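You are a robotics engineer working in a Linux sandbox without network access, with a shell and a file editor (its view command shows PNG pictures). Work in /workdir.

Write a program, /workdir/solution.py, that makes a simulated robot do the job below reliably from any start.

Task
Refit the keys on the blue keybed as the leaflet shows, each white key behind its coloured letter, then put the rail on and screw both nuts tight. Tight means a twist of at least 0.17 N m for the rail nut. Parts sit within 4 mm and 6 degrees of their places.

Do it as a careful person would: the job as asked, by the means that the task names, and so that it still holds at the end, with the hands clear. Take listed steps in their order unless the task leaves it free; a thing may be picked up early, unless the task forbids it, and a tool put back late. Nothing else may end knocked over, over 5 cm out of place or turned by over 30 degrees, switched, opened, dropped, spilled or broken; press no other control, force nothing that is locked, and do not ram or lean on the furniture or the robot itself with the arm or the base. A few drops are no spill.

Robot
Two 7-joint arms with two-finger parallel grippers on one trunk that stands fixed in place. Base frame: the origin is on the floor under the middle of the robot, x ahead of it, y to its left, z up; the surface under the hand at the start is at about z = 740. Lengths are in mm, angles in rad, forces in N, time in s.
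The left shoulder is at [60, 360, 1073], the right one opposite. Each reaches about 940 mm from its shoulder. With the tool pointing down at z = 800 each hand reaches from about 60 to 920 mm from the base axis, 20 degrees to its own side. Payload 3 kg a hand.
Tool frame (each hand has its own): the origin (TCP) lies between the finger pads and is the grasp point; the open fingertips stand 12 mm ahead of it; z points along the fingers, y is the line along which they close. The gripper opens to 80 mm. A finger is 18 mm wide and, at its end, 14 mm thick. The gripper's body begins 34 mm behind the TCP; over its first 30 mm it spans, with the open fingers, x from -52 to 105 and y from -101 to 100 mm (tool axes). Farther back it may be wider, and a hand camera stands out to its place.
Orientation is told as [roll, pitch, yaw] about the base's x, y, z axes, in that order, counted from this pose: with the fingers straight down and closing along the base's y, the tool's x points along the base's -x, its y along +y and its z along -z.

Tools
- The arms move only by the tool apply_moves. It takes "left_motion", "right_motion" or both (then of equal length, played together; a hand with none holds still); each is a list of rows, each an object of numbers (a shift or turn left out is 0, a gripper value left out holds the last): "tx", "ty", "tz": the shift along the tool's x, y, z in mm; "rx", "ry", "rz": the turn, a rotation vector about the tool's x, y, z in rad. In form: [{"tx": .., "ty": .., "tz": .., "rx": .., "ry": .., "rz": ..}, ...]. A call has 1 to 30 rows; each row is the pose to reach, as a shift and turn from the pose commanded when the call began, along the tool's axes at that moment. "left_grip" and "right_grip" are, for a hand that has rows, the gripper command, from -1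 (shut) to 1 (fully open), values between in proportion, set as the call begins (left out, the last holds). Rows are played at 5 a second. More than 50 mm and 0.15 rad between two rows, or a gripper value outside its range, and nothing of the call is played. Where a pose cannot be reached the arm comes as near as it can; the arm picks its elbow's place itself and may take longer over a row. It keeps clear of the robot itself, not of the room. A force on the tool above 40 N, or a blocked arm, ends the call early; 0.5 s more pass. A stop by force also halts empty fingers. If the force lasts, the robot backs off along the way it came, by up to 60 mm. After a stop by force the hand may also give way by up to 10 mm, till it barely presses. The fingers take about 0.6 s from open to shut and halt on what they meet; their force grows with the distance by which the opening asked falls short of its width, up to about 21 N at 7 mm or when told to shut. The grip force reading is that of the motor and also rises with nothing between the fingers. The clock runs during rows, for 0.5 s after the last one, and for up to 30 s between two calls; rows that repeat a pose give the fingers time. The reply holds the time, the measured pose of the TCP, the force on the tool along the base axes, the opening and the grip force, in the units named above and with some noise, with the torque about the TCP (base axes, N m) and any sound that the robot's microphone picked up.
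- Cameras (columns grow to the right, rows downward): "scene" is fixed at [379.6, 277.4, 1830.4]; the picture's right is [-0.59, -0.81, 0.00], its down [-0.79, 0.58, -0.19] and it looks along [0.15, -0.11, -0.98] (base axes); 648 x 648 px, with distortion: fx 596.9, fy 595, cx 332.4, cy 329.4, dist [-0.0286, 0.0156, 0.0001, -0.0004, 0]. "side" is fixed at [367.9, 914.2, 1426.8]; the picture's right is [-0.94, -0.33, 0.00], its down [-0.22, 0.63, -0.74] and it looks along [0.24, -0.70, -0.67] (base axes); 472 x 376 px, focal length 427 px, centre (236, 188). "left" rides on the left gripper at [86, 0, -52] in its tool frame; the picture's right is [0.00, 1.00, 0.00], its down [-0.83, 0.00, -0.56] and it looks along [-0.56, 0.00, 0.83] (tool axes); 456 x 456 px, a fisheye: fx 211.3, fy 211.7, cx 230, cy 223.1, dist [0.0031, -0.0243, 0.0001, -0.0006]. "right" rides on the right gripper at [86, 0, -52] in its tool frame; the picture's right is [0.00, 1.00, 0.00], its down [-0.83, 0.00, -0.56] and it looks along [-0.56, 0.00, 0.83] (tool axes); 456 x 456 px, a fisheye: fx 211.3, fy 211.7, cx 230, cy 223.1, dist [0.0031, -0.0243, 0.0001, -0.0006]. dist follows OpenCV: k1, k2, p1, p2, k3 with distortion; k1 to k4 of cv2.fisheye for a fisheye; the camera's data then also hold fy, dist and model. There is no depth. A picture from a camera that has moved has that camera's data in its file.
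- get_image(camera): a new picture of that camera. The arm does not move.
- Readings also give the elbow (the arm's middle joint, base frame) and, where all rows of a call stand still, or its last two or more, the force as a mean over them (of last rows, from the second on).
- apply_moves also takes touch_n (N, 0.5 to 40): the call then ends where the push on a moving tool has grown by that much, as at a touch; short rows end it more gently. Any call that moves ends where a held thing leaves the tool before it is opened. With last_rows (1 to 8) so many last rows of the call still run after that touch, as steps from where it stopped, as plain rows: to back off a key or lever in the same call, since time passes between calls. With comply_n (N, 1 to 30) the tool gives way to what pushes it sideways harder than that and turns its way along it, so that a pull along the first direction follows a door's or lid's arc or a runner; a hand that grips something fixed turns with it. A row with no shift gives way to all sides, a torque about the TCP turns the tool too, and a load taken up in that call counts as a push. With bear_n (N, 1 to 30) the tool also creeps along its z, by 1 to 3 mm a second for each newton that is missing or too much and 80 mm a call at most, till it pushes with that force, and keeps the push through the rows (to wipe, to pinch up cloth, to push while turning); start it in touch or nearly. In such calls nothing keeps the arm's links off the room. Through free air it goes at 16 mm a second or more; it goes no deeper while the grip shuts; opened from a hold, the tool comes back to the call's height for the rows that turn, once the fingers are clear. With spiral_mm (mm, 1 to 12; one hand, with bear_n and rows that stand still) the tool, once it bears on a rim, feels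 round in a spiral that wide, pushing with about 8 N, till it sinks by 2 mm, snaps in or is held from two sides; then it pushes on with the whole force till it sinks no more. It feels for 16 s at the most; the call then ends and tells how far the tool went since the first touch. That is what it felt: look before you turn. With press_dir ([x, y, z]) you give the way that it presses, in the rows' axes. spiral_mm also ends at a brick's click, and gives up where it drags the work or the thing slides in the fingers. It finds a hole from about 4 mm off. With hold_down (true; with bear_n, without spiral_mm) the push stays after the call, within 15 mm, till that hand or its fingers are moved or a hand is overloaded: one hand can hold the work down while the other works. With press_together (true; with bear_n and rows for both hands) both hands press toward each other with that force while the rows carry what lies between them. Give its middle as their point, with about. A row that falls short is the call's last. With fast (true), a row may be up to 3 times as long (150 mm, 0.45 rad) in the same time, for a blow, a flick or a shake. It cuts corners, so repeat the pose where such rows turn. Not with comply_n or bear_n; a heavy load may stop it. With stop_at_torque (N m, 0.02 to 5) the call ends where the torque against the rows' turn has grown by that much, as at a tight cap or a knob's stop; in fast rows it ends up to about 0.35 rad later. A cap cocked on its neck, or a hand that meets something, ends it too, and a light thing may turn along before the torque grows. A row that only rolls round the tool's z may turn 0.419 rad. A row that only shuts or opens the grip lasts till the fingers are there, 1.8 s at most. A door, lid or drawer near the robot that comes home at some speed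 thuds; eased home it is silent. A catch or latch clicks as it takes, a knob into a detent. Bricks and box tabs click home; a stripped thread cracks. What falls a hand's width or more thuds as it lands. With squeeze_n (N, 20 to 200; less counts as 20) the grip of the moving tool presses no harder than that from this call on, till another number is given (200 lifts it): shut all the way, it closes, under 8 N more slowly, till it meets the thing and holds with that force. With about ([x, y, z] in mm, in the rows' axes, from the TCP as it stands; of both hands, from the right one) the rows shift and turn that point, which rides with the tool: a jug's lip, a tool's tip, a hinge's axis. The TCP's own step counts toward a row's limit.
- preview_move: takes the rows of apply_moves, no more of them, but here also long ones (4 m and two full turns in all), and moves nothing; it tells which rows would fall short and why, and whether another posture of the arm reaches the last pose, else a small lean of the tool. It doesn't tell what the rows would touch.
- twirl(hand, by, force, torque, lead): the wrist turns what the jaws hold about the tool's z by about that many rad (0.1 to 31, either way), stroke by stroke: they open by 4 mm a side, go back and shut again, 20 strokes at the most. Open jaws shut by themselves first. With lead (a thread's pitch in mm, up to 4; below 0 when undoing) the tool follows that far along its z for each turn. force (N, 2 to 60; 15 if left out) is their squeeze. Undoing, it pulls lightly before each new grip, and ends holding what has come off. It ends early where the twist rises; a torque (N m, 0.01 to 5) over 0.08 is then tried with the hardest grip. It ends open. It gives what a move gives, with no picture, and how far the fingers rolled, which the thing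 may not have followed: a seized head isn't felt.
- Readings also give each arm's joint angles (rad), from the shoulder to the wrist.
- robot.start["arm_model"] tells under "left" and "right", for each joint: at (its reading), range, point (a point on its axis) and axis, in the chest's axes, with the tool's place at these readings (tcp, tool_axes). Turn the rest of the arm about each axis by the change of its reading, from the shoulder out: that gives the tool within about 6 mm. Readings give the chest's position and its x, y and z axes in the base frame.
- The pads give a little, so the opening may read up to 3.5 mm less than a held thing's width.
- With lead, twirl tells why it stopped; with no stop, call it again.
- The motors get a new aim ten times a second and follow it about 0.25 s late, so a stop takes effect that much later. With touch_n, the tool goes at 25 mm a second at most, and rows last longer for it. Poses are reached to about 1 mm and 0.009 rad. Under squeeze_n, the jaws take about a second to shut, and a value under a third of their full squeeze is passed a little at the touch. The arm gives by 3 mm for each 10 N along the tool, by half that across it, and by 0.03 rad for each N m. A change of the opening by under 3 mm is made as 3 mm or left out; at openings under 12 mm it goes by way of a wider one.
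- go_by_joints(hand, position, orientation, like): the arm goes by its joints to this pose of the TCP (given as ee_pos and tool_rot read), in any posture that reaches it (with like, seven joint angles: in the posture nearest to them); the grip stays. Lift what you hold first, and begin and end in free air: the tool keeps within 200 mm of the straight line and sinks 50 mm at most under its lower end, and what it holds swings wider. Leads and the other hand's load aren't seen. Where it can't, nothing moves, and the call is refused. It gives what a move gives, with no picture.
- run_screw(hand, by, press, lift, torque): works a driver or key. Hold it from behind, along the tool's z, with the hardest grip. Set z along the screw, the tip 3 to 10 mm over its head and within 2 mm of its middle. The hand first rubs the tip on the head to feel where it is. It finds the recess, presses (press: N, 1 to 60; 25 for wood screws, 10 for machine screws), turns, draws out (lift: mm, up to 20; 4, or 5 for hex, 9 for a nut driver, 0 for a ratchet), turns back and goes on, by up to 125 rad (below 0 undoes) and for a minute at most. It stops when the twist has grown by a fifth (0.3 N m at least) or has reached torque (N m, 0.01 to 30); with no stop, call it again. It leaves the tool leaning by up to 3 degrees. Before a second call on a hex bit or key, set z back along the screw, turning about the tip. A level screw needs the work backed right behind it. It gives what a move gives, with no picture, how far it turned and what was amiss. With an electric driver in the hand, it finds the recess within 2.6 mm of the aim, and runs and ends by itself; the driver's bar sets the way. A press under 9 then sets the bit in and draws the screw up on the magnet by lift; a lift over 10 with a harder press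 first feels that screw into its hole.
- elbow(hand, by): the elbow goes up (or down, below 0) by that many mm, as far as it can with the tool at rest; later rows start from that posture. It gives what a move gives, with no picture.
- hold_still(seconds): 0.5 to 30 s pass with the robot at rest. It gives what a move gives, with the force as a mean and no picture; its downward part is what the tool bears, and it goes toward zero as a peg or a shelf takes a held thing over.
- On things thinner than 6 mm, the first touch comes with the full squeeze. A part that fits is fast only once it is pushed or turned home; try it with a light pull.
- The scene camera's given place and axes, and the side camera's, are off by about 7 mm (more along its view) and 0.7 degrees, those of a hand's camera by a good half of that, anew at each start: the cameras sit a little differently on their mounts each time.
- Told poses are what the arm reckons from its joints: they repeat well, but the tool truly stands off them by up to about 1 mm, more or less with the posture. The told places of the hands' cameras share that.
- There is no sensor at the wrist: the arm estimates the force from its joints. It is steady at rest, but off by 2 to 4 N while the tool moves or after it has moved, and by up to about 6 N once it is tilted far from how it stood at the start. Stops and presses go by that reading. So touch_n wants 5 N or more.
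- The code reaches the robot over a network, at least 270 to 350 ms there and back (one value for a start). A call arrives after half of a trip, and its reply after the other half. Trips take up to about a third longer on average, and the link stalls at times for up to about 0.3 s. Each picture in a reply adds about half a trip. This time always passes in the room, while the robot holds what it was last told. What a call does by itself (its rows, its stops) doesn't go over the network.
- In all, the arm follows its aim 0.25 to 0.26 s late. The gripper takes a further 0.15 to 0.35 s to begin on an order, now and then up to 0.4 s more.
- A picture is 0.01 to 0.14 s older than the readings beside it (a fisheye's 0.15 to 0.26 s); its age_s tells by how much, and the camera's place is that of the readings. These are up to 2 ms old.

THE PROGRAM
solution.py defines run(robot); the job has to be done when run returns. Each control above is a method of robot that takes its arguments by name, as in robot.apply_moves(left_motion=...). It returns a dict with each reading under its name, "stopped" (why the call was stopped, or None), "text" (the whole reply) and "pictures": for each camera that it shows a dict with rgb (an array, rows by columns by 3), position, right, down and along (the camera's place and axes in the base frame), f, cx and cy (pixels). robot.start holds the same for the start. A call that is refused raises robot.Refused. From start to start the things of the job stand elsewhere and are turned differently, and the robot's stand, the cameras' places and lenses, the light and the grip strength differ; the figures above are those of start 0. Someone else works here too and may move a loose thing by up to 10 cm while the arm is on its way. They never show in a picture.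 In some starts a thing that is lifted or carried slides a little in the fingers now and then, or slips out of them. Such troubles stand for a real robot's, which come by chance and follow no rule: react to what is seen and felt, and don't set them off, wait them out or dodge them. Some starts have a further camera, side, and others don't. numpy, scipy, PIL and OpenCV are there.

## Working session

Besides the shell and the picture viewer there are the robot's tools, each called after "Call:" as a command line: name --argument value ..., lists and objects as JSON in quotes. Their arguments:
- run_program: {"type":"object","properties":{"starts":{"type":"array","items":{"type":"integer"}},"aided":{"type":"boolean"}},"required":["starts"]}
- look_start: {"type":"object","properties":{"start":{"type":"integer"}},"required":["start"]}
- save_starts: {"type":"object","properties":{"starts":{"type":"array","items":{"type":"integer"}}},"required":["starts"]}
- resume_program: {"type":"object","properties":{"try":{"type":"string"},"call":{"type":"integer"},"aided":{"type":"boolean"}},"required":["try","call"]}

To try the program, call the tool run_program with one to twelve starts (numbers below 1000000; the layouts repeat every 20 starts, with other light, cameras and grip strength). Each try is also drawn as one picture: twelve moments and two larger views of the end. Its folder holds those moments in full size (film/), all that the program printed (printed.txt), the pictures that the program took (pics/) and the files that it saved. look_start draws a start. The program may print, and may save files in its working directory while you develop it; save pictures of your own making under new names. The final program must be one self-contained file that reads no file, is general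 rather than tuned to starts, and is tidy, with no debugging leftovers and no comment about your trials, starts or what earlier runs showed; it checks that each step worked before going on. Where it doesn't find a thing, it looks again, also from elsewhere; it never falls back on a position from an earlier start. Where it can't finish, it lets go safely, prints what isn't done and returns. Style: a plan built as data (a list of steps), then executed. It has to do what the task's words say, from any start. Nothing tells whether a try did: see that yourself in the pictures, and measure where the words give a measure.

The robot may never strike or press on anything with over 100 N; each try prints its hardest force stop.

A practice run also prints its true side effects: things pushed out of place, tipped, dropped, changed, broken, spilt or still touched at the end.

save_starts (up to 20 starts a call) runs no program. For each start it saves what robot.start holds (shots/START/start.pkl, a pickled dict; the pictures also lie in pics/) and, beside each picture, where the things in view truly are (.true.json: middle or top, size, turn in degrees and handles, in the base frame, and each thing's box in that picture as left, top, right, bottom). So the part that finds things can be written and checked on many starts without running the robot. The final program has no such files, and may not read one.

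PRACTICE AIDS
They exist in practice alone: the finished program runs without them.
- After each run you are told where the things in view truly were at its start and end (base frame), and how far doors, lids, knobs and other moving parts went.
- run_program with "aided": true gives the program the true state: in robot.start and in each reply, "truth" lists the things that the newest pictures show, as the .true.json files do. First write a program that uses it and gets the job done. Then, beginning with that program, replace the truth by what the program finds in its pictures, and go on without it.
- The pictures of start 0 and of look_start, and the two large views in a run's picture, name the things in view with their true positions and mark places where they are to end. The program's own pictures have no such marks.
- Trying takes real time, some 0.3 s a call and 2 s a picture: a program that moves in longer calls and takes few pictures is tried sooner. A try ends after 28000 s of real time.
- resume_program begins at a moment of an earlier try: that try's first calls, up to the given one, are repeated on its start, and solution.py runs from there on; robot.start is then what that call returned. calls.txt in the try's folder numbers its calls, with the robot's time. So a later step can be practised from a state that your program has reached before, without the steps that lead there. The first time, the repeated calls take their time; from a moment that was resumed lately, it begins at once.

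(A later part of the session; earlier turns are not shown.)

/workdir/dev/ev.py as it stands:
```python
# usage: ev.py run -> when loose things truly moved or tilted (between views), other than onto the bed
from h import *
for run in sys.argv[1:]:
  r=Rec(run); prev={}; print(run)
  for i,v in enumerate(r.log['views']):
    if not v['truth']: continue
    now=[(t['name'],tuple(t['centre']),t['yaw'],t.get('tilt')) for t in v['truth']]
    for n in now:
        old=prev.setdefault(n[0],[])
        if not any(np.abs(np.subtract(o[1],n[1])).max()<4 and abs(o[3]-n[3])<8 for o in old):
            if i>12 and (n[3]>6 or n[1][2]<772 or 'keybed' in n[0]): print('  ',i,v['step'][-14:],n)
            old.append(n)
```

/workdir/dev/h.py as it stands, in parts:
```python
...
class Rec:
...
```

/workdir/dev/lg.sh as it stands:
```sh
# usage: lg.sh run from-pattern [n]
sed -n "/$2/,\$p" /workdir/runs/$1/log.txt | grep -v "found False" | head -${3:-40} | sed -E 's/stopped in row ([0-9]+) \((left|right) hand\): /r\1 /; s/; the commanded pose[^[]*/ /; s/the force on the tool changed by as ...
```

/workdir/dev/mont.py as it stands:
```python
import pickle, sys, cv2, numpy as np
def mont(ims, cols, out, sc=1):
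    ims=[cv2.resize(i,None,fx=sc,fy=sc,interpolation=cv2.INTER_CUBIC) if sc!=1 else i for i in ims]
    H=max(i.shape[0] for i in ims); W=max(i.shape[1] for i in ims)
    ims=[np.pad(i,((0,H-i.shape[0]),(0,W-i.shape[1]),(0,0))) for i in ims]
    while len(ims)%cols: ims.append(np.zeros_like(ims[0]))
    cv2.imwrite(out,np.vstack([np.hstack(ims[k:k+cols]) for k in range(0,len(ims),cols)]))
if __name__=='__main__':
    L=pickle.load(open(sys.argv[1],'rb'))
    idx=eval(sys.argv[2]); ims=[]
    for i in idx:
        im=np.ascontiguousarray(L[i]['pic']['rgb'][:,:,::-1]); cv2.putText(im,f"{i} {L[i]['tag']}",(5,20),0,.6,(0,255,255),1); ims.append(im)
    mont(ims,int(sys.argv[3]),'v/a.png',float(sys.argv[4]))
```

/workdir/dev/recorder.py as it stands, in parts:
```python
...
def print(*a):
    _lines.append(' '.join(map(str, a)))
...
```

Call:
run_program --starts '[103,105,108,109,111,112,116,118]' --aided true

```text
start 103: the program ran to its end; ended at 1177 s after 453 calls; force stops 0; side effects: none; picture: runs/021_start103/film.png
truly, at the start (base frame, mm): blue keybed middle [717.0, 44.0, 781.0], turned -92.0 degrees; red dot key middle [670.0, -227.0, 759.0], turned -90.0 degrees; black key middle [698.0, 427.0, 764.0], turned -90.0 degrees; orange dot key middle [672.0, 380.0, 759.0], turned -90.0 degrees; black key middle [696.0, -180.0, 764.0], turned -90.0 degrees; yellow dot key middle [671.0, 239.0, 759.0], turned -90.0 degrees; green dot key middle [670.0, -367.0, 759.0], turned -90.0 degrees; black key middle [697.0, 286.0, 764.0], turned -90.0 degrees; teal dot key middle [672.0, 474.0, 759.0], turned -90.0 degrees; black key middle [696.0, -321.0, 764.0], turned -90.0 degrees; blue dot key middle [670.0, -133.0, 759.0], turned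 -90.0 degrees; black key middle [830.0, -194.0, 764.0], turned 0.0 degrees; purple dot key middle [670.0, -274.0, 759.0], turned -90.0 degrees; pink dot key middle [672.0, 333.0, 759.0], turned -90.0 degrees; key rail middle [832.0, 356.0, 763.0], turned -90.0 degrees; rail nut middle [830.0, -310.0, 756.0], turned -90.0 degrees
truly, at the end (base frame, mm): blue keybed middle [715.0, 42.0, 781.0], turned -94.0 degrees; red dot key middle [728.0, 123.0, 777.0], turned -94.0 degrees; black key middle [754.0, 112.0, 782.0], turned -94.0 degrees; orange dot key middle [726.0, 100.0, 777.0], turned -94.0 degrees; black key middle [747.0, 16.0, 782.0], turned -94.0 degrees; yellow dot key middle [725.0, 76.0, 777.0], turned -94.0 degrees; green dot key middle [723.0, 53.0, 777.0], turned -94.0 degrees; black key middle [751.0, 84.0, 782.0], turned -94.0 degrees; teal dot key middle [721.0, 29.0, 777.0], turned -94.0 degrees; black key middle [748.0, 43.0, 782.0], turned -94.0 degrees; blue dot key middle [721.0, 6.0, 777.0], turned -94.0 degrees; black key middle [745.0, -11.0, 782.0], turned -94.0 degrees; purple dot key middle [718.0, -18.0, 777.0], turned -94.0 degrees; pink dot key middle [716.0, -41.0, 777.0], turned -94.0 degrees; key rail middle [797.0, 36.0, 805.0], turned -94.0 degrees; rail nut middle [804.0, 144.0, 818.0], turned -109.0 degrees
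fit the white key A: the part is not between the fingers
real 1402 cpu 71

start 105: the program ran to its end; ended at 1082 s after 417 calls; force stops 0; side effects: none; picture: runs/021_start105/film.png
truly, at the start (base frame, mm): blue keybed middle [658.0, 85.0, 781.0], turned -91.0 degrees; red dot key middle [570.0, -177.0, 759.0], turned -90.0 degrees; black key middle [587.0, 468.0, 764.0], turned -86.0 degrees; orange dot key middle [564.0, 420.0, 759.0], turned -86.0 degrees; black key middle [596.0, -130.0, 764.0], turned -90.0 degrees; yellow dot key middle [573.0, 279.0, 759.0], turned -86.0 degrees; green dot key middle [570.0, -318.0, 759.0], turned -90.0 degrees; black key middle [596.0, 328.0, 764.0], turned -86.0 degrees; teal dot key middle [558.0, 514.0, 759.0], turned -86.0 degrees; black key middle [596.0, -271.0, 764.0], turned -90.0 degrees; blue dot key middle [570.0, -83.0, 759.0], turned -90.0 degrees; black key middle [730.0, -144.0, 764.0], turned 0.0 degrees; purple dot key middle [570.0, -224.0, 759.0], turned -90.0 degrees; pink dot key middle [567.0, 373.0, 759.0], turned -86.0 degrees; key rail middle [726.0, 407.0, 763.0], turned -86.0 degrees; rail nut middle [730.0, -260.0, 756.0], turned -90.0 degrees
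truly, at the end (base frame, mm): blue keybed middle [658.0, 86.0, 781.0], turned -91.0 degrees; red dot key middle [667.0, 168.0, 777.0], turned -91.0 degrees; black key middle [693.0, 157.0, 782.0], turned -91.0 degrees; orange dot key middle [667.0, 144.0, 777.0], turned -91.0 degrees; black key middle [692.0, 88.0, 782.0], turned -91.0 degrees; yellow dot key middle [667.0, 121.0, 777.0], turned -91.0 degrees; green dot key middle [666.0, 97.0, 777.0], turned -91.0 degrees; black key middle [693.0, 129.0, 782.0], turned -91.0 degrees; teal dot key middle [666.0, 73.0, 777.0], turned -91.0 degrees; black key middle [691.0, 34.0, 782.0], turned -91.0 degrees; blue dot key middle [666.0, 50.0, 777.0], turned -91.0 degrees; black key middle [691.0, 61.0, 782.0], turned -91.0 degrees; purple dot key middle [664.0, 26.0, 777.0], turned -91.0 degrees; pink dot key middle [663.0, 3.0, 777.0], turned -91.0 degrees; key rail middle [741.0, 83.0, 805.0], turned -91.0 degrees; rail nut middle [743.0, 192.0, 818.0], turned -95.0 degrees

real 1262 cpu 63

start 108: the program ran to its end; ended at 1063 s after 388 calls; force stops 0; side effects: none; picture: runs/021_start108/film.png
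truly, at the start (base frame, mm): blue keybed middle [659.0, 51.0, 781.0], turned -99.0 degrees; red dot key middle [619.0, -227.0, 759.0], turned -94.0 degrees; black key middle [646.0, 421.0, 764.0], turned -90.0 degrees; orange dot key middle [620.0, 374.0, 759.0], turned -90.0 degrees; black key middle [648.0, -182.0, 764.0], turned -94.0 degrees; yellow dot key middle [620.0, 233.0, 759.0], turned -90.0 degrees; green dot key middle [610.0, -368.0, 759.0], turned -94.0 degrees; black key middle [646.0, 280.0, 764.0], turned -90.0 degrees; teal dot key middle [620.0, 468.0, 759.0], turned -90.0 degrees; black key middle [639.0, -323.0, 764.0], turned -94.0 degrees; blue dot key middle [625.0, -134.0, 759.0], turned -94.0 degrees; black key middle [780.0, -205.0, 764.0], turned -4.0 degrees; purple dot key middle [616.0, -274.0, 759.0], turned -94.0 degrees; pink dot key middle [620.0, 327.0, 759.0], turned -90.0 degrees; key rail middle [780.0, 350.0, 763.0], turned -90.0 degrees; rail nut middle [773.0, -320.0, 756.0], turned -94.0 degrees
truly, at the end (base frame, mm): blue keybed middle [658.0, 51.0, 781.0], turned -100.0 degrees; red dot key middle [679.0, 131.0, 777.0], turned -99.0 degrees; black key middle [704.0, 117.0, 782.0], turned -99.0 degrees; orange dot key middle [676.0, 107.0, 777.0], turned -99.0 degrees; black key middle [683.0, -4.0, 782.0], turned -100.0 degrees; yellow dot key middle [672.0, 84.0, 777.0], turned -100.0 degrees; green dot key middle [667.0, 61.0, 777.0], turned -100.0 degrees; black key middle [700.0, 89.0, 782.0], turned -100.0 degrees; teal dot key middle [663.0, 38.0, 777.0], turned -99.0 degrees; black key middle [687.0, 22.0, 782.0], turned -99.0 degrees; blue dot key middle [660.0, 15.0, 777.0], turned -99.0 degrees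; black key middle [692.0, 48.0, 782.0], turned -99.0 degrees; purple dot key middle [655.0, -8.0, 777.0], turned -100.0 degrees; pink dot key middle [652.0, -31.0, 777.0], turned -100.0 degrees; key rail middle [739.0, 37.0, 805.0], turned -100.0 degrees; rail nut middle [722.0, -69.0, 818.0], turned -101.0 degrees

real 1250 cpu 64

start 109: the program ran to its end; ended at 1021 s after 396 calls; force stops 0; side effects: none; picture: runs/021_start109/film.png
truly, at the start (base frame, mm): blue keybed middle [584.0, 203.0, 781.0], turned -95.0 degrees; red dot key middle [508.0, -77.0, 759.0], turned -89.0 degrees; black key middle [546.0, 570.0, 764.0], turned -90.0 degrees; orange dot key middle [520.0, 523.0, 759.0], turned -90.0 degrees; black key middle [534.0, -30.0, 764.0], turned -89.0 degrees; yellow dot key middle [520.0, 382.0, 759.0], turned -90.0 degrees; green dot key middle [493.0, -221.0, 759.0], turned 82.0 degrees; black key middle [546.0, 429.0, 764.0], turned -90.0 degrees; teal dot key middle [520.0, 617.0, 759.0], turned -90.0 degrees; black key middle [536.0, -171.0, 764.0], turned -89.0 degrees; blue dot key middle [507.0, 17.0, 759.0], turned -89.0 degrees; black key middle [668.0, -42.0, 764.0], turned 1.0 degrees; purple dot key middle [509.0, -124.0, 759.0], turned -89.0 degrees; pink dot key middle [520.0, 476.0, 759.0], turned -90.0 degrees; key rail middle [680.0, 500.0, 763.0], turned -90.0 degrees; rail nut middle [670.0, -158.0, 756.0], turned -89.0 degrees
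truly, at the end (base frame, mm): blue keybed middle [583.0, 203.0, 781.0], turned -95.0 degrees; red dot key middle [599.0, 284.0, 777.0], turned -95.0 degrees; black key middle [622.0, 272.0, 782.0], turned -95.0 degrees; orange dot key middle [596.0, 261.0, 777.0], turned -95.0 degrees; black key middle [618.0, 203.0, 782.0], turned -95.0 degrees; yellow dot key middle [594.0, 237.0, 777.0], turned -95.0 degrees; green dot key middle [592.0, 214.0, 777.0], turned -95.0 degrees; black key middle [622.0, 244.0, 782.0], turned -95.0 degrees; teal dot key middle [590.0, 191.0, 777.0], turned -95.0 degrees; black key middle [614.0, 177.0, 782.0], turned -95.0 degrees; blue dot key middle [588.0, 167.0, 777.0], turned -95.0 degrees; black key middle [613.0, 150.0, 782.0], turned -95.0 degrees; purple dot key middle [587.0, 144.0, 777.0], turned -95.0 degrees; pink dot key middle [584.0, 120.0, 777.0], turned -95.0 degrees; key rail middle [665.0, 195.0, 805.0], turned -95.0 degrees; rail nut middle [675.0, 303.0, 818.0], turned -77.0 degrees
fit the black key C sharp: the part slipped out of the fingers
put the left nut on: the part slipped out of the fingers
real 1211 cpu 65

start 111: the program ran to its end; ended at 965 s after 363 calls; force stops 0; side effects: none; picture: runs/021_start111/film.png
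truly, at the start (base frame, mm): blue keybed middle [604.0, 214.0, 781.0], turned -88.0 degrees; red dot key middle [520.0, -77.0, 759.0], turned -90.0 degrees; black key middle [576.0, 570.0, 764.0], turned -96.0 degrees; orange dot key middle [523.0, 530.0, 759.0], turned -92.0 degrees; black key middle [546.0, -30.0, 764.0], turned -90.0 degrees; yellow dot key middle [517.0, 389.0, 759.0], turned -92.0 degrees; green dot key middle [520.0, -218.0, 759.0], turned -90.0 degrees; black key middle [545.0, 435.0, 764.0], turned -92.0 degrees; teal dot key middle [526.0, 624.0, 759.0], turned -92.0 degrees; black key middle [546.0, -171.0, 764.0], turned -90.0 degrees; blue dot key middle [520.0, 17.0, 759.0], turned -90.0 degrees; black key middle [680.0, -44.0, 764.0], turned 0.0 degrees; purple dot key middle [520.0, -124.0, 759.0], turned -90.0 degrees; pink dot key middle [521.0, 483.0, 759.0], turned -92.0 degrees; key rail middle [682.0, 501.0, 763.0], turned -92.0 degrees; rail nut middle [680.0, -160.0, 756.0], turned -90.0 degrees
truly, at the end (base frame, mm): blue keybed middle [604.0, 214.0, 781.0], turned -88.0 degrees; red dot key middle [608.0, 296.0, 777.0], turned -88.0 degrees; black key middle [636.0, 287.0, 782.0], turned -88.0 degrees; orange dot key middle [609.0, 272.0, 777.0], turned -88.0 degrees; black key middle [637.0, 218.0, 782.0], turned -88.0 degrees; yellow dot key middle [610.0, 249.0, 777.0], turned -88.0 degrees; green dot key middle [611.0, 225.0, 777.0], turned -88.0 degrees; black key middle [636.0, 259.0, 782.0], turned -88.0 degrees; teal dot key middle [611.0, 202.0, 777.0], turned -88.0 degrees; black key middle [638.0, 191.0, 782.0], turned -88.0 degrees; blue dot key middle [612.0, 178.0, 777.0], turned -88.0 degrees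; black key middle [638.0, 164.0, 782.0], turned -88.0 degrees; purple dot key middle [613.0, 155.0, 777.0], turned -88.0 degrees; pink dot key middle [613.0, 131.0, 777.0], turned -88.0 degrees; key rail middle [686.0, 215.0, 805.0], turned -88.0 degrees; rail nut middle [683.0, 324.0, 818.0], turned -73.0 degrees

real 1100 cpu 60

start 112: the program ran to its end; ended at 1088 s after 416 calls; force stops 0; side effects: none; picture: runs/021_start112/film.png
truly, at the start (base frame, mm): blue keybed middle [560.0, -17.0, 781.0], turned -91.0 degrees; red dot key middle [520.0, -277.0, 759.0], turned -90.0 degrees; black key middle [527.0, 369.0, 764.0], turned -91.0 degrees; orange dot key middle [500.0, 323.0, 759.0], turned -91.0 degrees; black key middle [546.0, -230.0, 764.0], turned -90.0 degrees; yellow dot key middle [496.0, 182.0, 759.0], turned -91.0 degrees; green dot key middle [520.0, -418.0, 759.0], turned -90.0 degrees; black key middle [523.0, 228.0, 764.0], turned -91.0 degrees; teal dot key middle [502.0, 417.0, 759.0], turned -91.0 degrees; black key middle [533.0, -375.0, 764.0], turned 92.0 degrees; blue dot key middle [520.0, -183.0, 759.0], turned -90.0 degrees; black key middle [680.0, -244.0, 764.0], turned 0.0 degrees; purple dot key middle [520.0, -324.0, 759.0], turned -90.0 degrees; pink dot key middle [498.0, 276.0, 759.0], turned -91.0 degrees; key rail middle [659.0, 296.0, 763.0], turned -91.0 degrees; rail nut middle [680.0, -360.0, 756.0], turned -90.0 degrees
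truly, at the end (base frame, mm): blue keybed middle [560.0, -17.0, 781.0], turned -91.0 degrees; red dot key middle [569.0, 66.0, 777.0], turned -91.0 degrees; black key middle [596.0, 56.0, 782.0], turned -91.0 degrees; orange dot key middle [568.0, 42.0, 777.0], turned -91.0 degrees; black key middle [594.0, -67.0, 782.0], turned -91.0 degrees; yellow dot key middle [569.0, 18.0, 777.0], turned -91.0 degrees; green dot key middle [568.0, -5.0, 777.0], turned -91.0 degrees; black key middle [594.0, 27.0, 782.0], turned -91.0 degrees; teal dot key middle [567.0, -28.0, 777.0], turned -91.0 degrees; black key middle [594.0, -41.0, 782.0], turned -91.0 degrees; blue dot key middle [567.0, -52.0, 777.0], turned -91.0 degrees; black key middle [593.0, -14.0, 782.0], turned -91.0 degrees; purple dot key middle [567.0, -75.0, 777.0], turned -91.0 degrees; pink dot key middle [566.0, -99.0, 777.0], turned -91.0 degrees; key rail middle [643.0, -18.0, 805.0], turned -91.0 degrees; rail nut middle [641.0, -126.0, 818.0], turned -122.0 degrees
fit the white key high C: the part is not between the fingers
real 1284 cpu 65

start 116: the program ran to its end; ended at 1407 s after 544 calls; force stops 0; side effects: none; picture: runs/021_start116/film.png
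truly, at the start (base frame, mm): blue keybed middle [555.0, 59.0, 781.0], turned -95.0 degrees; red dot key middle [520.0, -227.0, 759.0], turned -90.0 degrees; black key middle [540.0, 427.0, 764.0], turned -89.0 degrees; orange dot key middle [515.0, 379.0, 759.0], turned -89.0 degrees; black key middle [546.0, -180.0, 764.0], turned -90.0 degrees; yellow dot key middle [518.0, 238.0, 759.0], turned -89.0 degrees; green dot key middle [520.0, -368.0, 759.0], turned -90.0 degrees; black key middle [543.0, 286.0, 764.0], turned -89.0 degrees; teal dot key middle [513.0, 473.0, 759.0], turned -89.0 degrees; black key middle [546.0, -321.0, 764.0], turned -90.0 degrees; blue dot key middle [520.0, -133.0, 759.0], turned -90.0 degrees; black key middle [680.0, -194.0, 764.0], turned 0.0 degrees; purple dot key middle [520.0, -274.0, 759.0], turned -90.0 degrees; pink dot key middle [516.0, 332.0, 759.0], turned -89.0 degrees; key rail middle [675.0, 359.0, 763.0], turned -89.0 degrees; rail nut middle [680.0, -310.0, 756.0], turned -90.0 degrees
truly, at the end (base frame, mm): blue keybed middle [555.0, 59.0, 781.0], turned -95.0 degrees; red dot key middle [570.0, 140.0, 777.0], turned -95.0 degrees; black key middle [596.0, 128.0, 782.0], turned -95.0 degrees; orange dot key middle [568.0, 116.0, 777.0], turned -95.0 degrees; black key middle [588.0, 59.0, 782.0], turned -95.0 degrees; yellow dot key middle [566.0, 93.0, 777.0], turned -95.0 degrees; green dot key middle [563.0, 69.0, 777.0], turned -95.0 degrees; black key middle [592.0, 100.0, 782.0], turned -95.0 degrees; teal dot key middle [562.0, 46.0, 777.0], turned -95.0 degrees; black key middle [586.0, 32.0, 782.0], turned -95.0 degrees; blue dot key middle [559.0, 23.0, 777.0], turned -95.0 degrees; black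 key middle [584.0, 5.0, 782.0], turned -95.0 degrees; purple dot key middle [557.0, -1.0, 777.0], turned -95.0 degrees; pink dot key middle [555.0, -24.0, 777.0], turned -95.0 degrees; key rail middle [637.0, 51.0, 805.0], turned -95.0 degrees; rail nut middle [647.0, 158.0, 818.0], turned -51.0 degrees
put the rail on: the part is not to be seen
put the right nut on: the part is not to be seen
put the right nut on: the part is not to be seen
put the right nut on: the part is not to be seen
put the right nut on: the part is not to be seen
real 1750 cpu 213

start 118: the program ran to its end; ended at 980 s after 372 calls; force stops 0; side effects: none; picture: runs/021_start118/film.png
truly, at the start (base frame, mm): blue keybed middle [602.0, 150.0, 781.0], turned -92.0 degrees; red dot key middle [521.0, -131.0, 759.0], turned -94.0 degrees; black key middle [532.0, 526.0, 764.0], turned -90.0 degrees; orange dot key middle [506.0, 479.0, 759.0], turned -90.0 degrees; black key middle [550.0, -86.0, 764.0], turned -94.0 degrees; yellow dot key middle [505.0, 338.0, 759.0], turned -90.0 degrees; green dot key middle [510.0, -271.0, 759.0], turned -94.0 degrees; black key middle [531.0, 385.0, 764.0], turned -90.0 degrees; teal dot key middle [506.0, 573.0, 759.0], turned -90.0 degrees; black key middle [540.0, -226.0, 764.0], turned -94.0 degrees; blue dot key middle [528.0, -37.0, 759.0], turned -94.0 degrees; black key middle [683.0, -110.0, 764.0], turned -4.0 degrees; purple dot key middle [517.0, -178.0, 759.0], turned -94.0 degrees; pink dot key middle [505.0, 432.0, 759.0], turned -90.0 degrees; key rail middle [666.0, 455.0, 763.0], turned -90.0 degrees; rail nut middle [674.0, -226.0, 756.0], turned -94.0 degrees
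truly, at the end (base frame, mm): blue keybed middle [601.0, 150.0, 781.0], turned -92.0 degrees; red dot key middle [610.0, 232.0, 777.0], turned -92.0 degrees; black key middle [637.0, 222.0, 782.0], turned -92.0 degrees; orange dot key middle [610.0, 208.0, 777.0], turned -92.0 degrees; black key middle [635.0, 153.0, 782.0], turned -92.0 degrees; yellow dot key middle [609.0, 185.0, 777.0], turned -92.0 degrees; green dot key middle [609.0, 162.0, 777.0], turned -92.0 degrees; black key middle [636.0, 193.0, 782.0], turned -92.0 degrees; teal dot key middle [608.0, 138.0, 777.0], turned -92.0 degrees; black key middle [634.0, 99.0, 782.0], turned -92.0 degrees; blue dot key middle [607.0, 115.0, 777.0], turned -92.0 degrees; black key middle [635.0, 126.0, 782.0], turned -92.0 degrees; purple dot key middle [606.0, 91.0, 777.0], turned -92.0 degrees; pink dot key middle [606.0, 67.0, 777.0], turned -92.0 degrees; key rail middle [683.0, 148.0, 805.0], turned -92.0 degrees; rail nut middle [686.0, 256.0, 818.0], turned 29.0 degrees

real 1115 cpu 59
```

```bash
cd /workdir/dev; for s in 103 105 108 109 111 112 116 118; do tail -1 ../runs/021_start$s/log.txt; done; head -8 ../runs/021_start116/log.txt | cut -c1-200; grep -n "found" ../runs/021_start116/log.txt | head -60 | cut -c1-140; python3 ev.py 021_start116
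```

```text
Done.
Done.
Done.
Done.
Done.
Done.
Done.
Done.
find the keybed and the parts 0 0
  elbow [0.026, -0.469, -0.552, 2.623, -0.295, 0.948, -0.3] 
bed [556.3  58.5 739.6] 0.81
leaflet [744.  39. 740.] -0.08 0.61
  found True white [ 520. -133.  749.] roll -0.0 pitch 0.0 143 0.95 1.0
  found True white [518. 238. 749.] roll -0.01 pitch -0.0 142 0.97 0.97
  found True white [516. 332. 749.] roll 0.0 pitch 0.0 108 0.99 1.0
  found True white [ 521. -227.  749.] roll 0.01 pitch 0.0 96 0.99 1.0
5:  found True white [ 520. -133.  749.] roll -0.0 pitch 0.0 143 0.95 1.0
6:  found True white [518. 238. 749.] roll -0.01 pitch -0.0 142 0.97 0.97
7:  found True white [516. 332. 749.] roll 0.0 pitch 0.0 108 0.99 1.0
8:  found True white [ 521. -227.  749.] roll 0.01 pitch 0.0 96 0.99 1.0
9:  found True white [515. 379. 749.] roll -0.0 pitch 0.0 94 0.99 1.0
10:  found True white [ 520. -274.  749.] roll -0.01 pitch 0.0 89 0.99 0.91
11:  found True white [513. 473. 748.] roll 0.01 pitch 0.0 68 0.99 1.0
12:  found True white [ 520. -368.  749.] roll -0.02 pitch 0.0 66 0.98 1.0
13:  found True black [544. 286. 749.] roll -0.0 pitch -0.0 63 0.81 1.0
14:  found True black [ 547. -179.  749.] roll 0.01 pitch 0.0 61 0.84 1.0
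15:  found True black [541. 427. 749.] roll -0.0 pitch 0.0 52 0.96 1.0
16:  found True black [ 547. -321.  749.] roll -0.01 pitch -0.01 33 0.84 1.0
17:  found False white [ 520. -274.  749.] roll -0.01 pitch 0.0 31 0.67 0.87
18:  found False black [544. 286. 748.] roll 0.02 pitch 0.03 25 0.61 1.0
19:  found False black [ 547. -179.  749.] roll -0.01 pitch 0.01 21 0.6 1.0
20:  found False black [541. 427. 749.] roll 0.01 pitch 0.0 18 0.65 1.0
21:  found True black [ 683. -195.  748.] roll -0.01 pitch -0.0 17 0.92 0.79
22:  found False black [ 683. -195.  748.] roll 0.01 pitch -0.01 11 0.74 0.79
23:  found True nut [ 681. -311.  748.] roll 0.0 pitch -0.02 10 0.93 0.99
24:  found False black [ 547. -321.  749.] roll -0.0 pitch 0.02 9 0.58 1.0
138:  found True rail [676. 359. 757.] roll -0.01 pitch -0.01 38 0.86 0.99
139:  found False rail [678. 359. 755.] roll -0.01 pitch -0.03 37 0.87 0.99
140:  found False rail [676. 360. 769.] roll 3.14 pitch -0.01 34 0.87 0.99
141:  found False rail [678. 359. 755.] roll 1.61 pitch -0.01 19 0.76 0.72
142:  found False rail [677. 360. 756.] roll -1.5 pitch 0.15 14 0.66 0.7
143:  found False nut [ 682. -366.  747.] roll -0.01 pitch -0.02 6 0.87 0.99
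144:  found False nut [ 685. -366.  744.] roll -0.02 pitch -0.01 5 0.82 1.0
145:  found False rail [ 351. -450.  753.] roll -3.08 pitch -0.01 5 0.63 0.75
146:  found False nut [ 680. -366.  769.] roll -3.06 pitch 0.05 4 0.8 0.99
147:  found False nut [ 692. -360.  744.] roll -0.91 pitch -0.06 3 0.7 1.0
148:  found False nut [ 688. -360.  752.] roll 1.12 pitch 0.08 3 0.67 1.0
149:  found False nut [498. 108. 781.] roll 1.92 pitch 0.08 2 0.62 1.0
171:  found False nut [ 682. -366.  746.] roll 0.02 pitch -0.01 6 0.83 0.99
172:  found False nut [ 681. -365.  747.] roll 0.0 pitch 0.04 5 0.8 0.99
173:  found False nut [ 680. -365.  769.] roll -2.96 pitch -0.02 5 0.9 0.99
174:  found False nut [486. 106. 781.] roll 1.82 pitch 0.02 3 0.6 1.0
175:  found False nut [ 685. -359.  751.] roll 0.94 pitch 0.01 3 0.67 0.96
176:  found False nut [ 687. -359.  750.] roll -0.96 pitch -0.03 3 0.65 1.0
177:  found False nut [496. 108. 779.] roll 1.73 pitch 0.06 2 0.59 1.0
182:  found False nut [ 682. -366.  746.] roll 0.01 pitch -0.0 5 0.81 0.99
183:  found False nut [ 681. -365.  747.] roll 0.01 pitch 0.02 5 0.81 0.99
184:  found False nut [ 683. -365.  765.] roll -3.04 pitch -0.03 4 0.77 0.99
185:  found False nut [ 679. -373.  759.] roll -2.08 pitch 0.09 4 0.78 1.0
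186:  found False nut [ 675. -373.  759.] roll 1.81 pitch -0.04 4 0.78 1.0
187:  found False nut [487. 106. 782.] roll -1.96 pitch -0.07 4 0.63 1.0
188:  found False nut [490.  90. 779.] roll -1.7 pitch -0.07 2 0.56 1.0
189:  found False nut [486. 106. 782.] roll 1.96 pitch -0.09 2 0.6 1.0
195:  found False nut [ 680. -365.  748.] roll 0.02 pitch -0.01 5 0.81 0.99
196:  found False nut [ 682. -365.  746.] roll -0.0 pitch 0.0 5 0.81 0.99
197:  found False nut [486. 105. 781.] roll -1.92 pitch -0.09 4 0.66 1.0
198:  found False nut [ 686. -358.  758.] roll -1.44 pitch -0.0 3 0.69 0.99
199:  found False nut [490.  90. 781.] roll -1.93 pitch -0.08 3 0.59 1.0
200:  found False nut [ 682. -359.  755.] roll 0.99 pitch 0.04 3 0.64 0.96
204:  found True nut [ 680. -366.  749.] roll 0.02 pitch -0.03 6 0.86 0.99
205:  found False nut [ 682. -365.  747.] roll -0.01 pitch -0.0 6 0.83 0.99
206:  found False nut [ 679. -365.  770.] roll -2.98 pitch -0.03 5 0.86 0.99
207:  found False nut [ 675. -373.  762.] roll 1.98 pitch -0.05 4 0.8 1.0
208:  found False nut [491.  89. 781.] roll -1.94 pitch -0.13 4 0.64 1.0
209:  found False nut [487. 106. 780.] roll -1.83 pitch 0.01 4 0.63 1.0
210:  found False nut [ 683. -373.  755.] roll -2.06 pitch 0.08 3 0.7 1.0
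021_start116
   65 ck key A sharp ('black key', (545.0, -143.0, 764.0), 90.0, 0)
```

View /workdir/runs/021_start116/film.png

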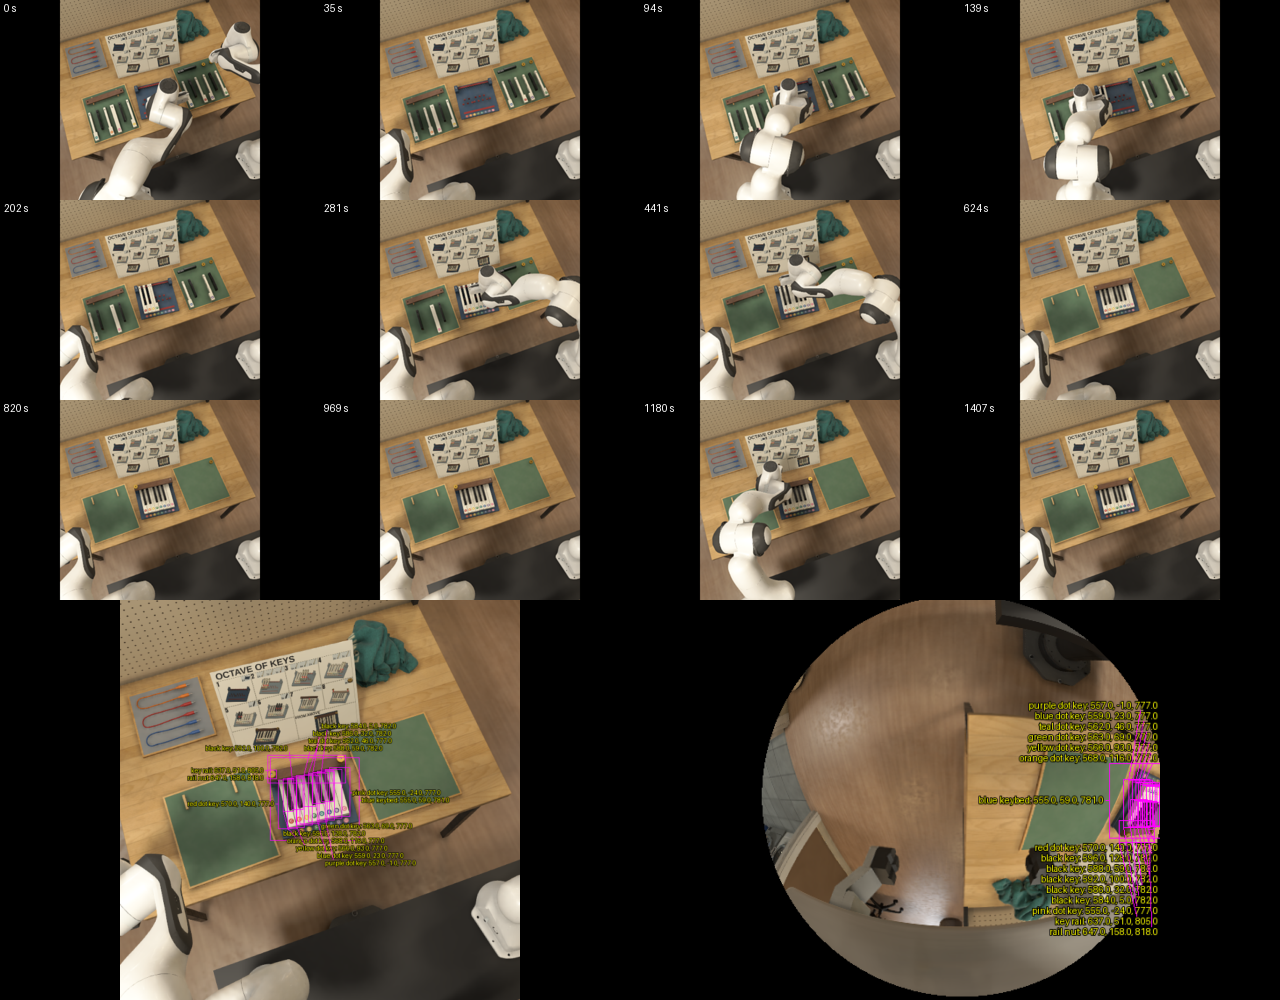

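```bash
cd /workdir/dev; cat h.py cs.py fd.py vw.py; sh lg.sh 020_start61 "DROP" 60
```

```text
import sys, pickle, time, json, glob
sys.path.insert(0,'/workdir/dev')
from sol import *
from mont import mont
np.set_printoptions(precision=3,suppress=True,linewidth=170)
R0=np.diag([-1.,1,-1,1])
def toolpose(r,h):
    T=np.eye(4); T[:3,:3]=Rotation.from_euler('xyz',r[h+'_tool_rot']).as_matrix(); T[:3,3]=r[h+'_ee_pos']; return T@R0
def load(run):
    L=pickle.load(open(f'/workdir/runs/{run}/log.pkl','rb')); cams={c:Camera() for c in ('left','right','scene')}
    V=[View(l['pic'],cams[l['cam']],*((toolpose(l['read'],l['cam']),l['read'][l['cam']+'_width']) if l['cam']!='scene' else ())) for l in L]
    return L,V,cams
SH={p:PARTS[n].shape for n,(_,p) in WHITE_NOTES.items()}; SH.update(black=BLACK,bed=BED,rail=RAIL,nut=NUT,leaflet=LEAFLET); NAME={v:k for k,v in SH.items()}
def truth_things(tr):
    out={}
    for t in tr:
        n=t['name']; k='bed' if 'keybed' in n else 'rail' if n=='key rail' else 'nut' if 'nut' in n else n.split()[0]
        if k not in SH: continue
        th=Thing(SH[k],pose(*t['centre'][:2],t['foot_top_z'][0],0,0,np.radians(t['yaw']+(90 if k=='rail' else 0)))); th.name=k
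        out[(k,tuple(t['centre']))]=th
    return list(out.values())
def draw(v,things,others=(),sc=2,reach=1.5,gain=1):
    im=cv2.resize(np.clip(255*(v.rgb[:,:,::-1]/255)**(1/gain),0,255).astype(np.uint8),None,fx=sc,fy=sc,interpolation=cv2.INTER_CUBIC)
    for t in things:
        m=v.marks(t,list(things)+list(others))
        if not len(m.points): continue
        f,s=v.find_edges(m,reach)
        for p,q,w,k in zip(m.pixels,f,s,m.scale):
            ok=w>.5 and np.linalg.norm(p-q)<k
            cv2.circle(im,tuple(np.round(((p+.5)*sc-.5)*4).astype(int)),5,(0,255,0) if ok else (0,255,255) if w>.5 else (0,0,255),-1,cv2.LINE_AA,2)
    return im
def undump(d):
    t=Thing(SH[d[0]],d[1]); t.riders=[(SH[s],p) for s,p in d[2]]; t.match=d[3]; t.name=d[0]; return t
class Rec:
    def __init__(s,run):
        s.run=run; s.log=pickle.load(open(f'/workdir/runs/{run}/rec.pkl','rb')); s.tracks=s.log['tracks']
        s.files=[f[:-4] for f in sorted(glob.glob(f'/workdir/runs/{run}/pics/*.png'),key=lambda f:int(f.split('/')[-1].split('_')[0])) if '/000_' not in f]
        s.cams={c:Camera() for c in ('left','right','scene')}
    def view(s,i,error=None):
        m=s.log['views'][i]; f=s.files[m['n']-1]; j=json.load(open(f+'.json')); j['rgb']=cv2.imread(f+'.png')[:,:,::-1]
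        name=f.split('_')[-1]
        if error is None: c=s.cams[name]
        else: c=Camera(); c.error=error; c.gain=s.gain(name)
        v=View(j,c,m['tool'],m['opening']); v.truth=m['truth']; v.name=name; v.file=f; return v
    def gain(s,name):
        if not hasattr(s,'gains'):
            s.gains={}; cams=s.cams; s.cams={c:Camera() for c in cams}; V=[s.view(i) for i in range(1,13)]
            for n in ('left','right'): s.cams[n].balance(V); s.gains[n]=s.cams[n].gain
            s.cams=cams
        return s.gains[name]
    def case(s,k):
        c=s.tracks[k]
        return undump(c['thing']),[undump(o) for o in c['others']],[s.view(i,e) for i,e in zip(c['views'],c['errors'])],c
def bright(v,sc=1,gain=1.0): return cv2.resize(np.clip(255*(v.rgb[:,:,::-1]/255)**(1/gain),0,255).astype(np.uint8),None,fx=sc,fy=sc,interpolation=cv2.INTER_CUBIC)
# usage: cs.py run:k ... -> montage of track cases redone with the present code (crop round the thing)
from h import *
ims=[]; R={}
for a in sys.argv[1:]:
    run,k=a.split(':'); r=R.setdefault(run,None) or Rec(run); R[run]=r
    t,others,V,c=r.case(int(k))
    for v,i in zip(V,c['views']): v.camera.gain=r.log['views'][i]['gain']
    b=Bench(); b.bed=next((o for o in others if o.shape is BED),t); b.loose=[o for o in others+[t] if o.shape not in (BED,LEAFLET)]
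    p0=t.place; ok=b.track(t,V,c['doubt']); print(a,c['by'],ok,round(t.match,2),offset(p0,t.place).round(2))
    im=draw(V[0],[t],others,sc=2,gain=1.5); px=V[0].project(t.skin()).clip(0,455)*2
    m=((px.min(0)+px.max(0))/2).astype(int).clip(225,912-225); im=im[m[1]-225:m[1]+225,m[0]-225:m[0]+225].copy()
    cv2.putText(im,a[-8:],(5,20),0,0.7,(0,255,255),2); ims.append(im)
n=min(3,len(ims))
while len(ims)%n: ims.append(ims[0]*0)
cv2.imwrite('/workdir/v/a.png',np.vstack([np.hstack(ims[i:i+n]) for i in range(0,len(ims),n)]))
# usage: fd.py run:k ... -> redo recorded searches (k = index in finds); draws the result
from h import *
import sol
def redo(r,k,show=6):
    f=r.log['finds'][k]; V=[r.view(i,e) for i,e in zip(f['views'],f['errors'])]
    for v,i in zip(V,f['views']): v.rgb=v.rgb/v.camera.gain*r.log['views'][i]['gain']
    T=[undump(t) for t in f['things']]; b=Bench(); b.bed=T[0]; b.fitted=dict(f['fitted']); b.loose=[t for t in T[1:] if t.shape is not LEAFLET]
    b.leaflet=next((t for t in T if t.shape is LEAFLET),b.leaflet); lines=[]; sol.print=lambda *a:lines.append(' '.join(map(str,a)))
    for t in list(b.loose):
        if not b.track(t,V,NUDGED) and t.evidence<-5: b.loose.remove(t)
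    n=len(b.loose); miss_=[NAME[s] for s in b.missing()]; t0=time.time(); b.find_loose(V,f['low'],f['high'],fallen=True); new=b.loose[n:]
    tr={(t['name'],tuple(t['centre']),t['yaw'],t.get('tilt')) for v in V for t in v.truth or [] if any(m in t['name'] for m in miss_)}
    tr=[t for t in tr if not any(np.linalg.norm(carry(p,(0,0,10))-t[1])<8 for u in [b.bed]+b.loose[:n] for s,p in u.members())]
    print(f'{r.run}:{k}',miss_,len(b.tried),'tried',round(time.time()-t0),'s; truth',tr)
    seen=[]
    for l in lines:
        if l[:40].replace('False','True') not in seen and len(seen)<show: seen.append(l[:40].replace('False','True')); print(l)
    return b,V,new
if __name__=='__main__':
    ims=[]
    for a in sys.argv[1:]:
        run,k=a.split(':'); b,V,new=redo(Rec(run),int(k),4)
        ims.append(cv2.resize(draw(V[-2],new,b.things,2),(456,456),interpolation=cv2.INTER_AREA))
    n=min(3,len(ims))
    while len(ims)%n: ims.append(ims[0]*0)
    cv2.imwrite('/workdir/v/a.png',np.vstack([np.hstack(ims[i:i+n]) for i in range(0,len(ims),n)]))
# usage: vw.py run i j k ... -> montage of those views
from h import *
r=Rec(sys.argv[1]); ims=[]
for a in sys.argv[2:]:
    v=r.view(int(a)); im=bright(v,1,1.3); im=cv2.resize(im,(456,456)); cv2.putText(im,a,(5,20),0,0.7,(0,255,255),2); ims.append(im)
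while len(ims)%min(3,len(ims)): ims.append(ims[0]*0)
n=min(3,len(ims))
cv2.imwrite('/workdir/v/a.png',np.vstack([np.hstack(ims[i:i+n]) for i in range(0,len(ims),n)]))
 DROP high C 2 23 [647. 484. 788.]
fit the white key high C: the part slipped out of the fingers
fit the white key high C 1 303
 look again [647.2 482.034 810.761]
 found True white [647. 483. 749.] roll 0 pitch 0 72 0.99 1.0
 pick left moved [-0.013 0.194 0.587 0. 0 0.002] match 0.98 hold [0. 10. -23.5 0. 0. -1.57] spare 189
 between [-0.158 -0.125 0.32 0 0 -0.001] 0.98
 grip 21.7 36.9
 held [-0.403 0.113 -0.307 0 0 -0. ] 0.88 bed [-0.219 -0.194 0 0. 0 -0.001] 0.83
 down: rise 11.8 left [-0.4 -0.1 -0.3] z 802.6 F [-0.6, 2.6, 0.9]
 seated True (np.float64(0.98), 29, np.float64(0.7)) bed 0.85
fit the black key C sharp 0 341
 pick left moved [0.784 0.742 -0.491 0 0 -0.002] match 0.85 hold [0. 15. -23.5 0. 0. -1.57] spare 136
 between [-0.934 0.799 0.951 0 0 -0. ] 0.75
 grip 11.5 37.5
 held [-0.405 0.119 1.151 0 0 0.002] 0.73 bed [0.651 0.321 0.139 0 0 -0. ] 0.89
 down: rise 12.5 left [0.2 0.3 -0.4] z 803.3 F [-0.8, 0.9, 0.2]
 seated True (np.float64(0.7), 5, np.float64(0.3)) bed 0.86
fit the black key D sharp 0 368
 pick left moved [0.042 0.035 0.141 0. -0. 0.003] match 0.83 hold [0. 37. -23.5 0. 0. -1.57] spare 143
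 between [-0.075 -0.351 -0.115 -0. 0 -0.003] 0.9
 grip 11.5 36.5
 held [-0.408 0.081 0.039 0 -0. 0.003] 0.92 bed [0.221 -0.286 0.136 0. -0. -0.001] 0.89
 down: rise 10.7 left [0. 0.2 -0.8] z 803.5 F [-1.4, 1.9, 1.7]
 seated True (np.float64(0.63), 4, np.float64(0.3)) bed 0.87
fit the black key F sharp 0 392
 pick left moved [0.436 -0.621 -0.44 0 0 0.001] match 0.85 hold [0. 15. -23.5 0. 0. -1.57] spare 42
 between [-0.31 0.483 0.055 0 0 -0.005] 0.85
 grip 11.5 37.1
 held [0.261 -0.707 0.787 0 0 -0. ] 0.78 bed [0.331 0.028 0.144 0 0. -0. ] 0.9
 down: rise 11.8 left [-0.4 0.2 -1.3] z 804.0 F [-0.5, -0.5, 1.5]
 seated True (np.float64(0.82), 8, np.float64(0.6)) bed 0.84
fit the black key G sharp 0 416
 aside to [705.077 -1.713 749.689] 1.57 quarters (0, np.float64(0.008059318841295189)) right [0. -57. -34.1 0.11 -0.11 -1.57]
 elbow [-0.428, -0.412, -0.105, 2.632, -0.052, 0.918, -0.492] 
 pick right moved [-1.468 -0.173 0.611 0 0 0.013] match 0.89 hold [0. -57. -34.1 0.11 -0.11 -1.57] spare 13
 between [-0.392 -0.014 0.414 0 0 0.002] 0.69
 grip 10.1 36.6
 DROP G sharp 7 16 [770. -17. 789.]
fit the black key G sharp: the part slipped out of the fingers
fit the black key G sharp 1 441
 look again [749.002 -10.938 789.456]
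 found True black [768. -5. 756.] roll 1.59 pitch 0 65 0.9 1.0
 aside to [674.036 1.256 749.644] 1.57 quarters (1, np.float64(0.017779309457519155)) left [0. 57. -25.39 0.43 0.43 -1.53]
fit the black key G sharp: the part is not where it was
fit the black key G sharp 2 503
 look again [768.363 -5.148 755.903]
 found True black [768. -5. 756.] roll 1.59 pitch 0 27 0.91 1.0
 aside to [673.482 1.399 749.585] 1.57 quarters (1, np.float64(0.014833672553986377)) left [0. 57. -25.39 0.43 0.43 -1.53]
fit the black key G sharp: the part is not where it was
fit the black key G sharp 3 567
 look again [767.851 -4.699 756.079]
 aside to [653.213 -1.206 749.452] 1.57 quarters (0, np.float64(-0.007194549273551463)) right [0. 34.2 -23.5 0. 0. -1.57]
 elbow [-0.068, -0.452, -0.457, 2.621, -0.243, 0.948, -0.339] 
 pick right moved [-0.091 0.569 0.579 0 0 0 ] match 0.87 hold [0. 34.2 -23.5 0. 0. -1.57] spare 102
 between [-0.612 0.281 0.079 0 -0. -0.008] 0.98
 grip 11.5 36.6
 STOP right [619.3 -0.8 772.8] r4 touch [-1.3, 0.3, 0.0]
 STOP right [619.4 -0.4 772.8] r2 touch [-1.4, 0.1, 0.5]
 elbow [-0.845, -0.417, 0.312, 2.623, 0.148, 0.927, -0.654] 
```

```bash
cd /workdir/dev; cat > /tmp/ft.py <<'E'
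import sys; sys.path.insert(0,'/workdir/dev')
from h import *
for run in sys.argv[1:]:
    r=Rec(run)
    print(run,[(k,c['by'][:6],c['thing'][0],round(c['after'][3],2)) for k,c in enumerate(r.tracks) if not c['ok']])
    print('  finds',[(k,f['step'][-8:],len(f['views'])) for k,f in enumerate(r.log['finds'])])
E
python3 /tmp/ft.py 020_start61 020_start62 020_start66 020_start67 020_start72
```

```text
020_start61 [(69, 'pick', 'black', np.float64(0.53)), (74, 'pick', 'black', np.float64(0.52))]
  finds [(0, 'he parts', 12), (1, 'y high C', 3), (2, ' G sharp', 5), (3, ' G sharp', 5), (4, ' G sharp', 5), (5, ' A sharp', 14), (6, ' A sharp', 14), (7, ' A sharp', 14)]
020_start62 [(2, 'pick', 'red', np.float64(0.02)), (4, 'look_a', 'red', np.float64(0.06))]
  finds [(0, 'he parts', 12), (1, 'te key C', 3), (2, 'te key E', 5), (3, 'te key G', 5), (4, ' G sharp', 5), (5, 't nut on', 3), (6, 't nut on', 3), (7, 't nut on', 14), (8, 't nut on', 14), (9, 't nut on', 14), (10, 't nut on', 14), (11, 't nut on', 14), (12, 't nut on', 14)]
020_start66 [(26, 'see_he', 'orange', np.float64(0.63))]
  finds [(0, 'he parts', 12), (1, 'te key D', 3), (2, 'te key D', 3), (3, ' G sharp', 5), (4, ' A sharp', 14), (5, ' A sharp', 5), (6, ' A sharp', 14), (7, ' A sharp', 14), (8, ' A sharp', 14), (9, ' A sharp', 5), (10, ' A sharp', 14)]
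020_start67 []
  finds [(0, 'he parts', 12), (1, 'te key C', 5), (2, ' F sharp', 5), (3, ' A sharp', 14), (4, ' A sharp', 5), (5, ' A sharp', 14), (6, ' A sharp', 14), (7, ' A sharp', 14), (8, ' A sharp', 5), (9, ' A sharp', 14)]
020_start72 [(11, 'look_a', 'yellow', np.float64(0.35))]
  finds [(0, 'he parts', 12), (1, 'te key D', 5), (2, 'te key D', 14), (3, 'te key D', 14), (4, 'te key D', 14), (5, 'te key D', 14), (6, 'te key D', 14), (7, 'te key D', 14)]
```

```bash
cd /workdir/dev; python3 cs.py 020_start61:69 020_start61:74 020_start66:26
```

```text
020_start61:69 pick False 0.53 [ 0. -0.  0.  0. -0.  0.]
020_start61:74 pick False 0.52 [ 0. -0.  0. -0.  0.  0.]
020_start66:26 see_held False 0.63 [ 0.  0.  0. -0. -0. -0.]
```

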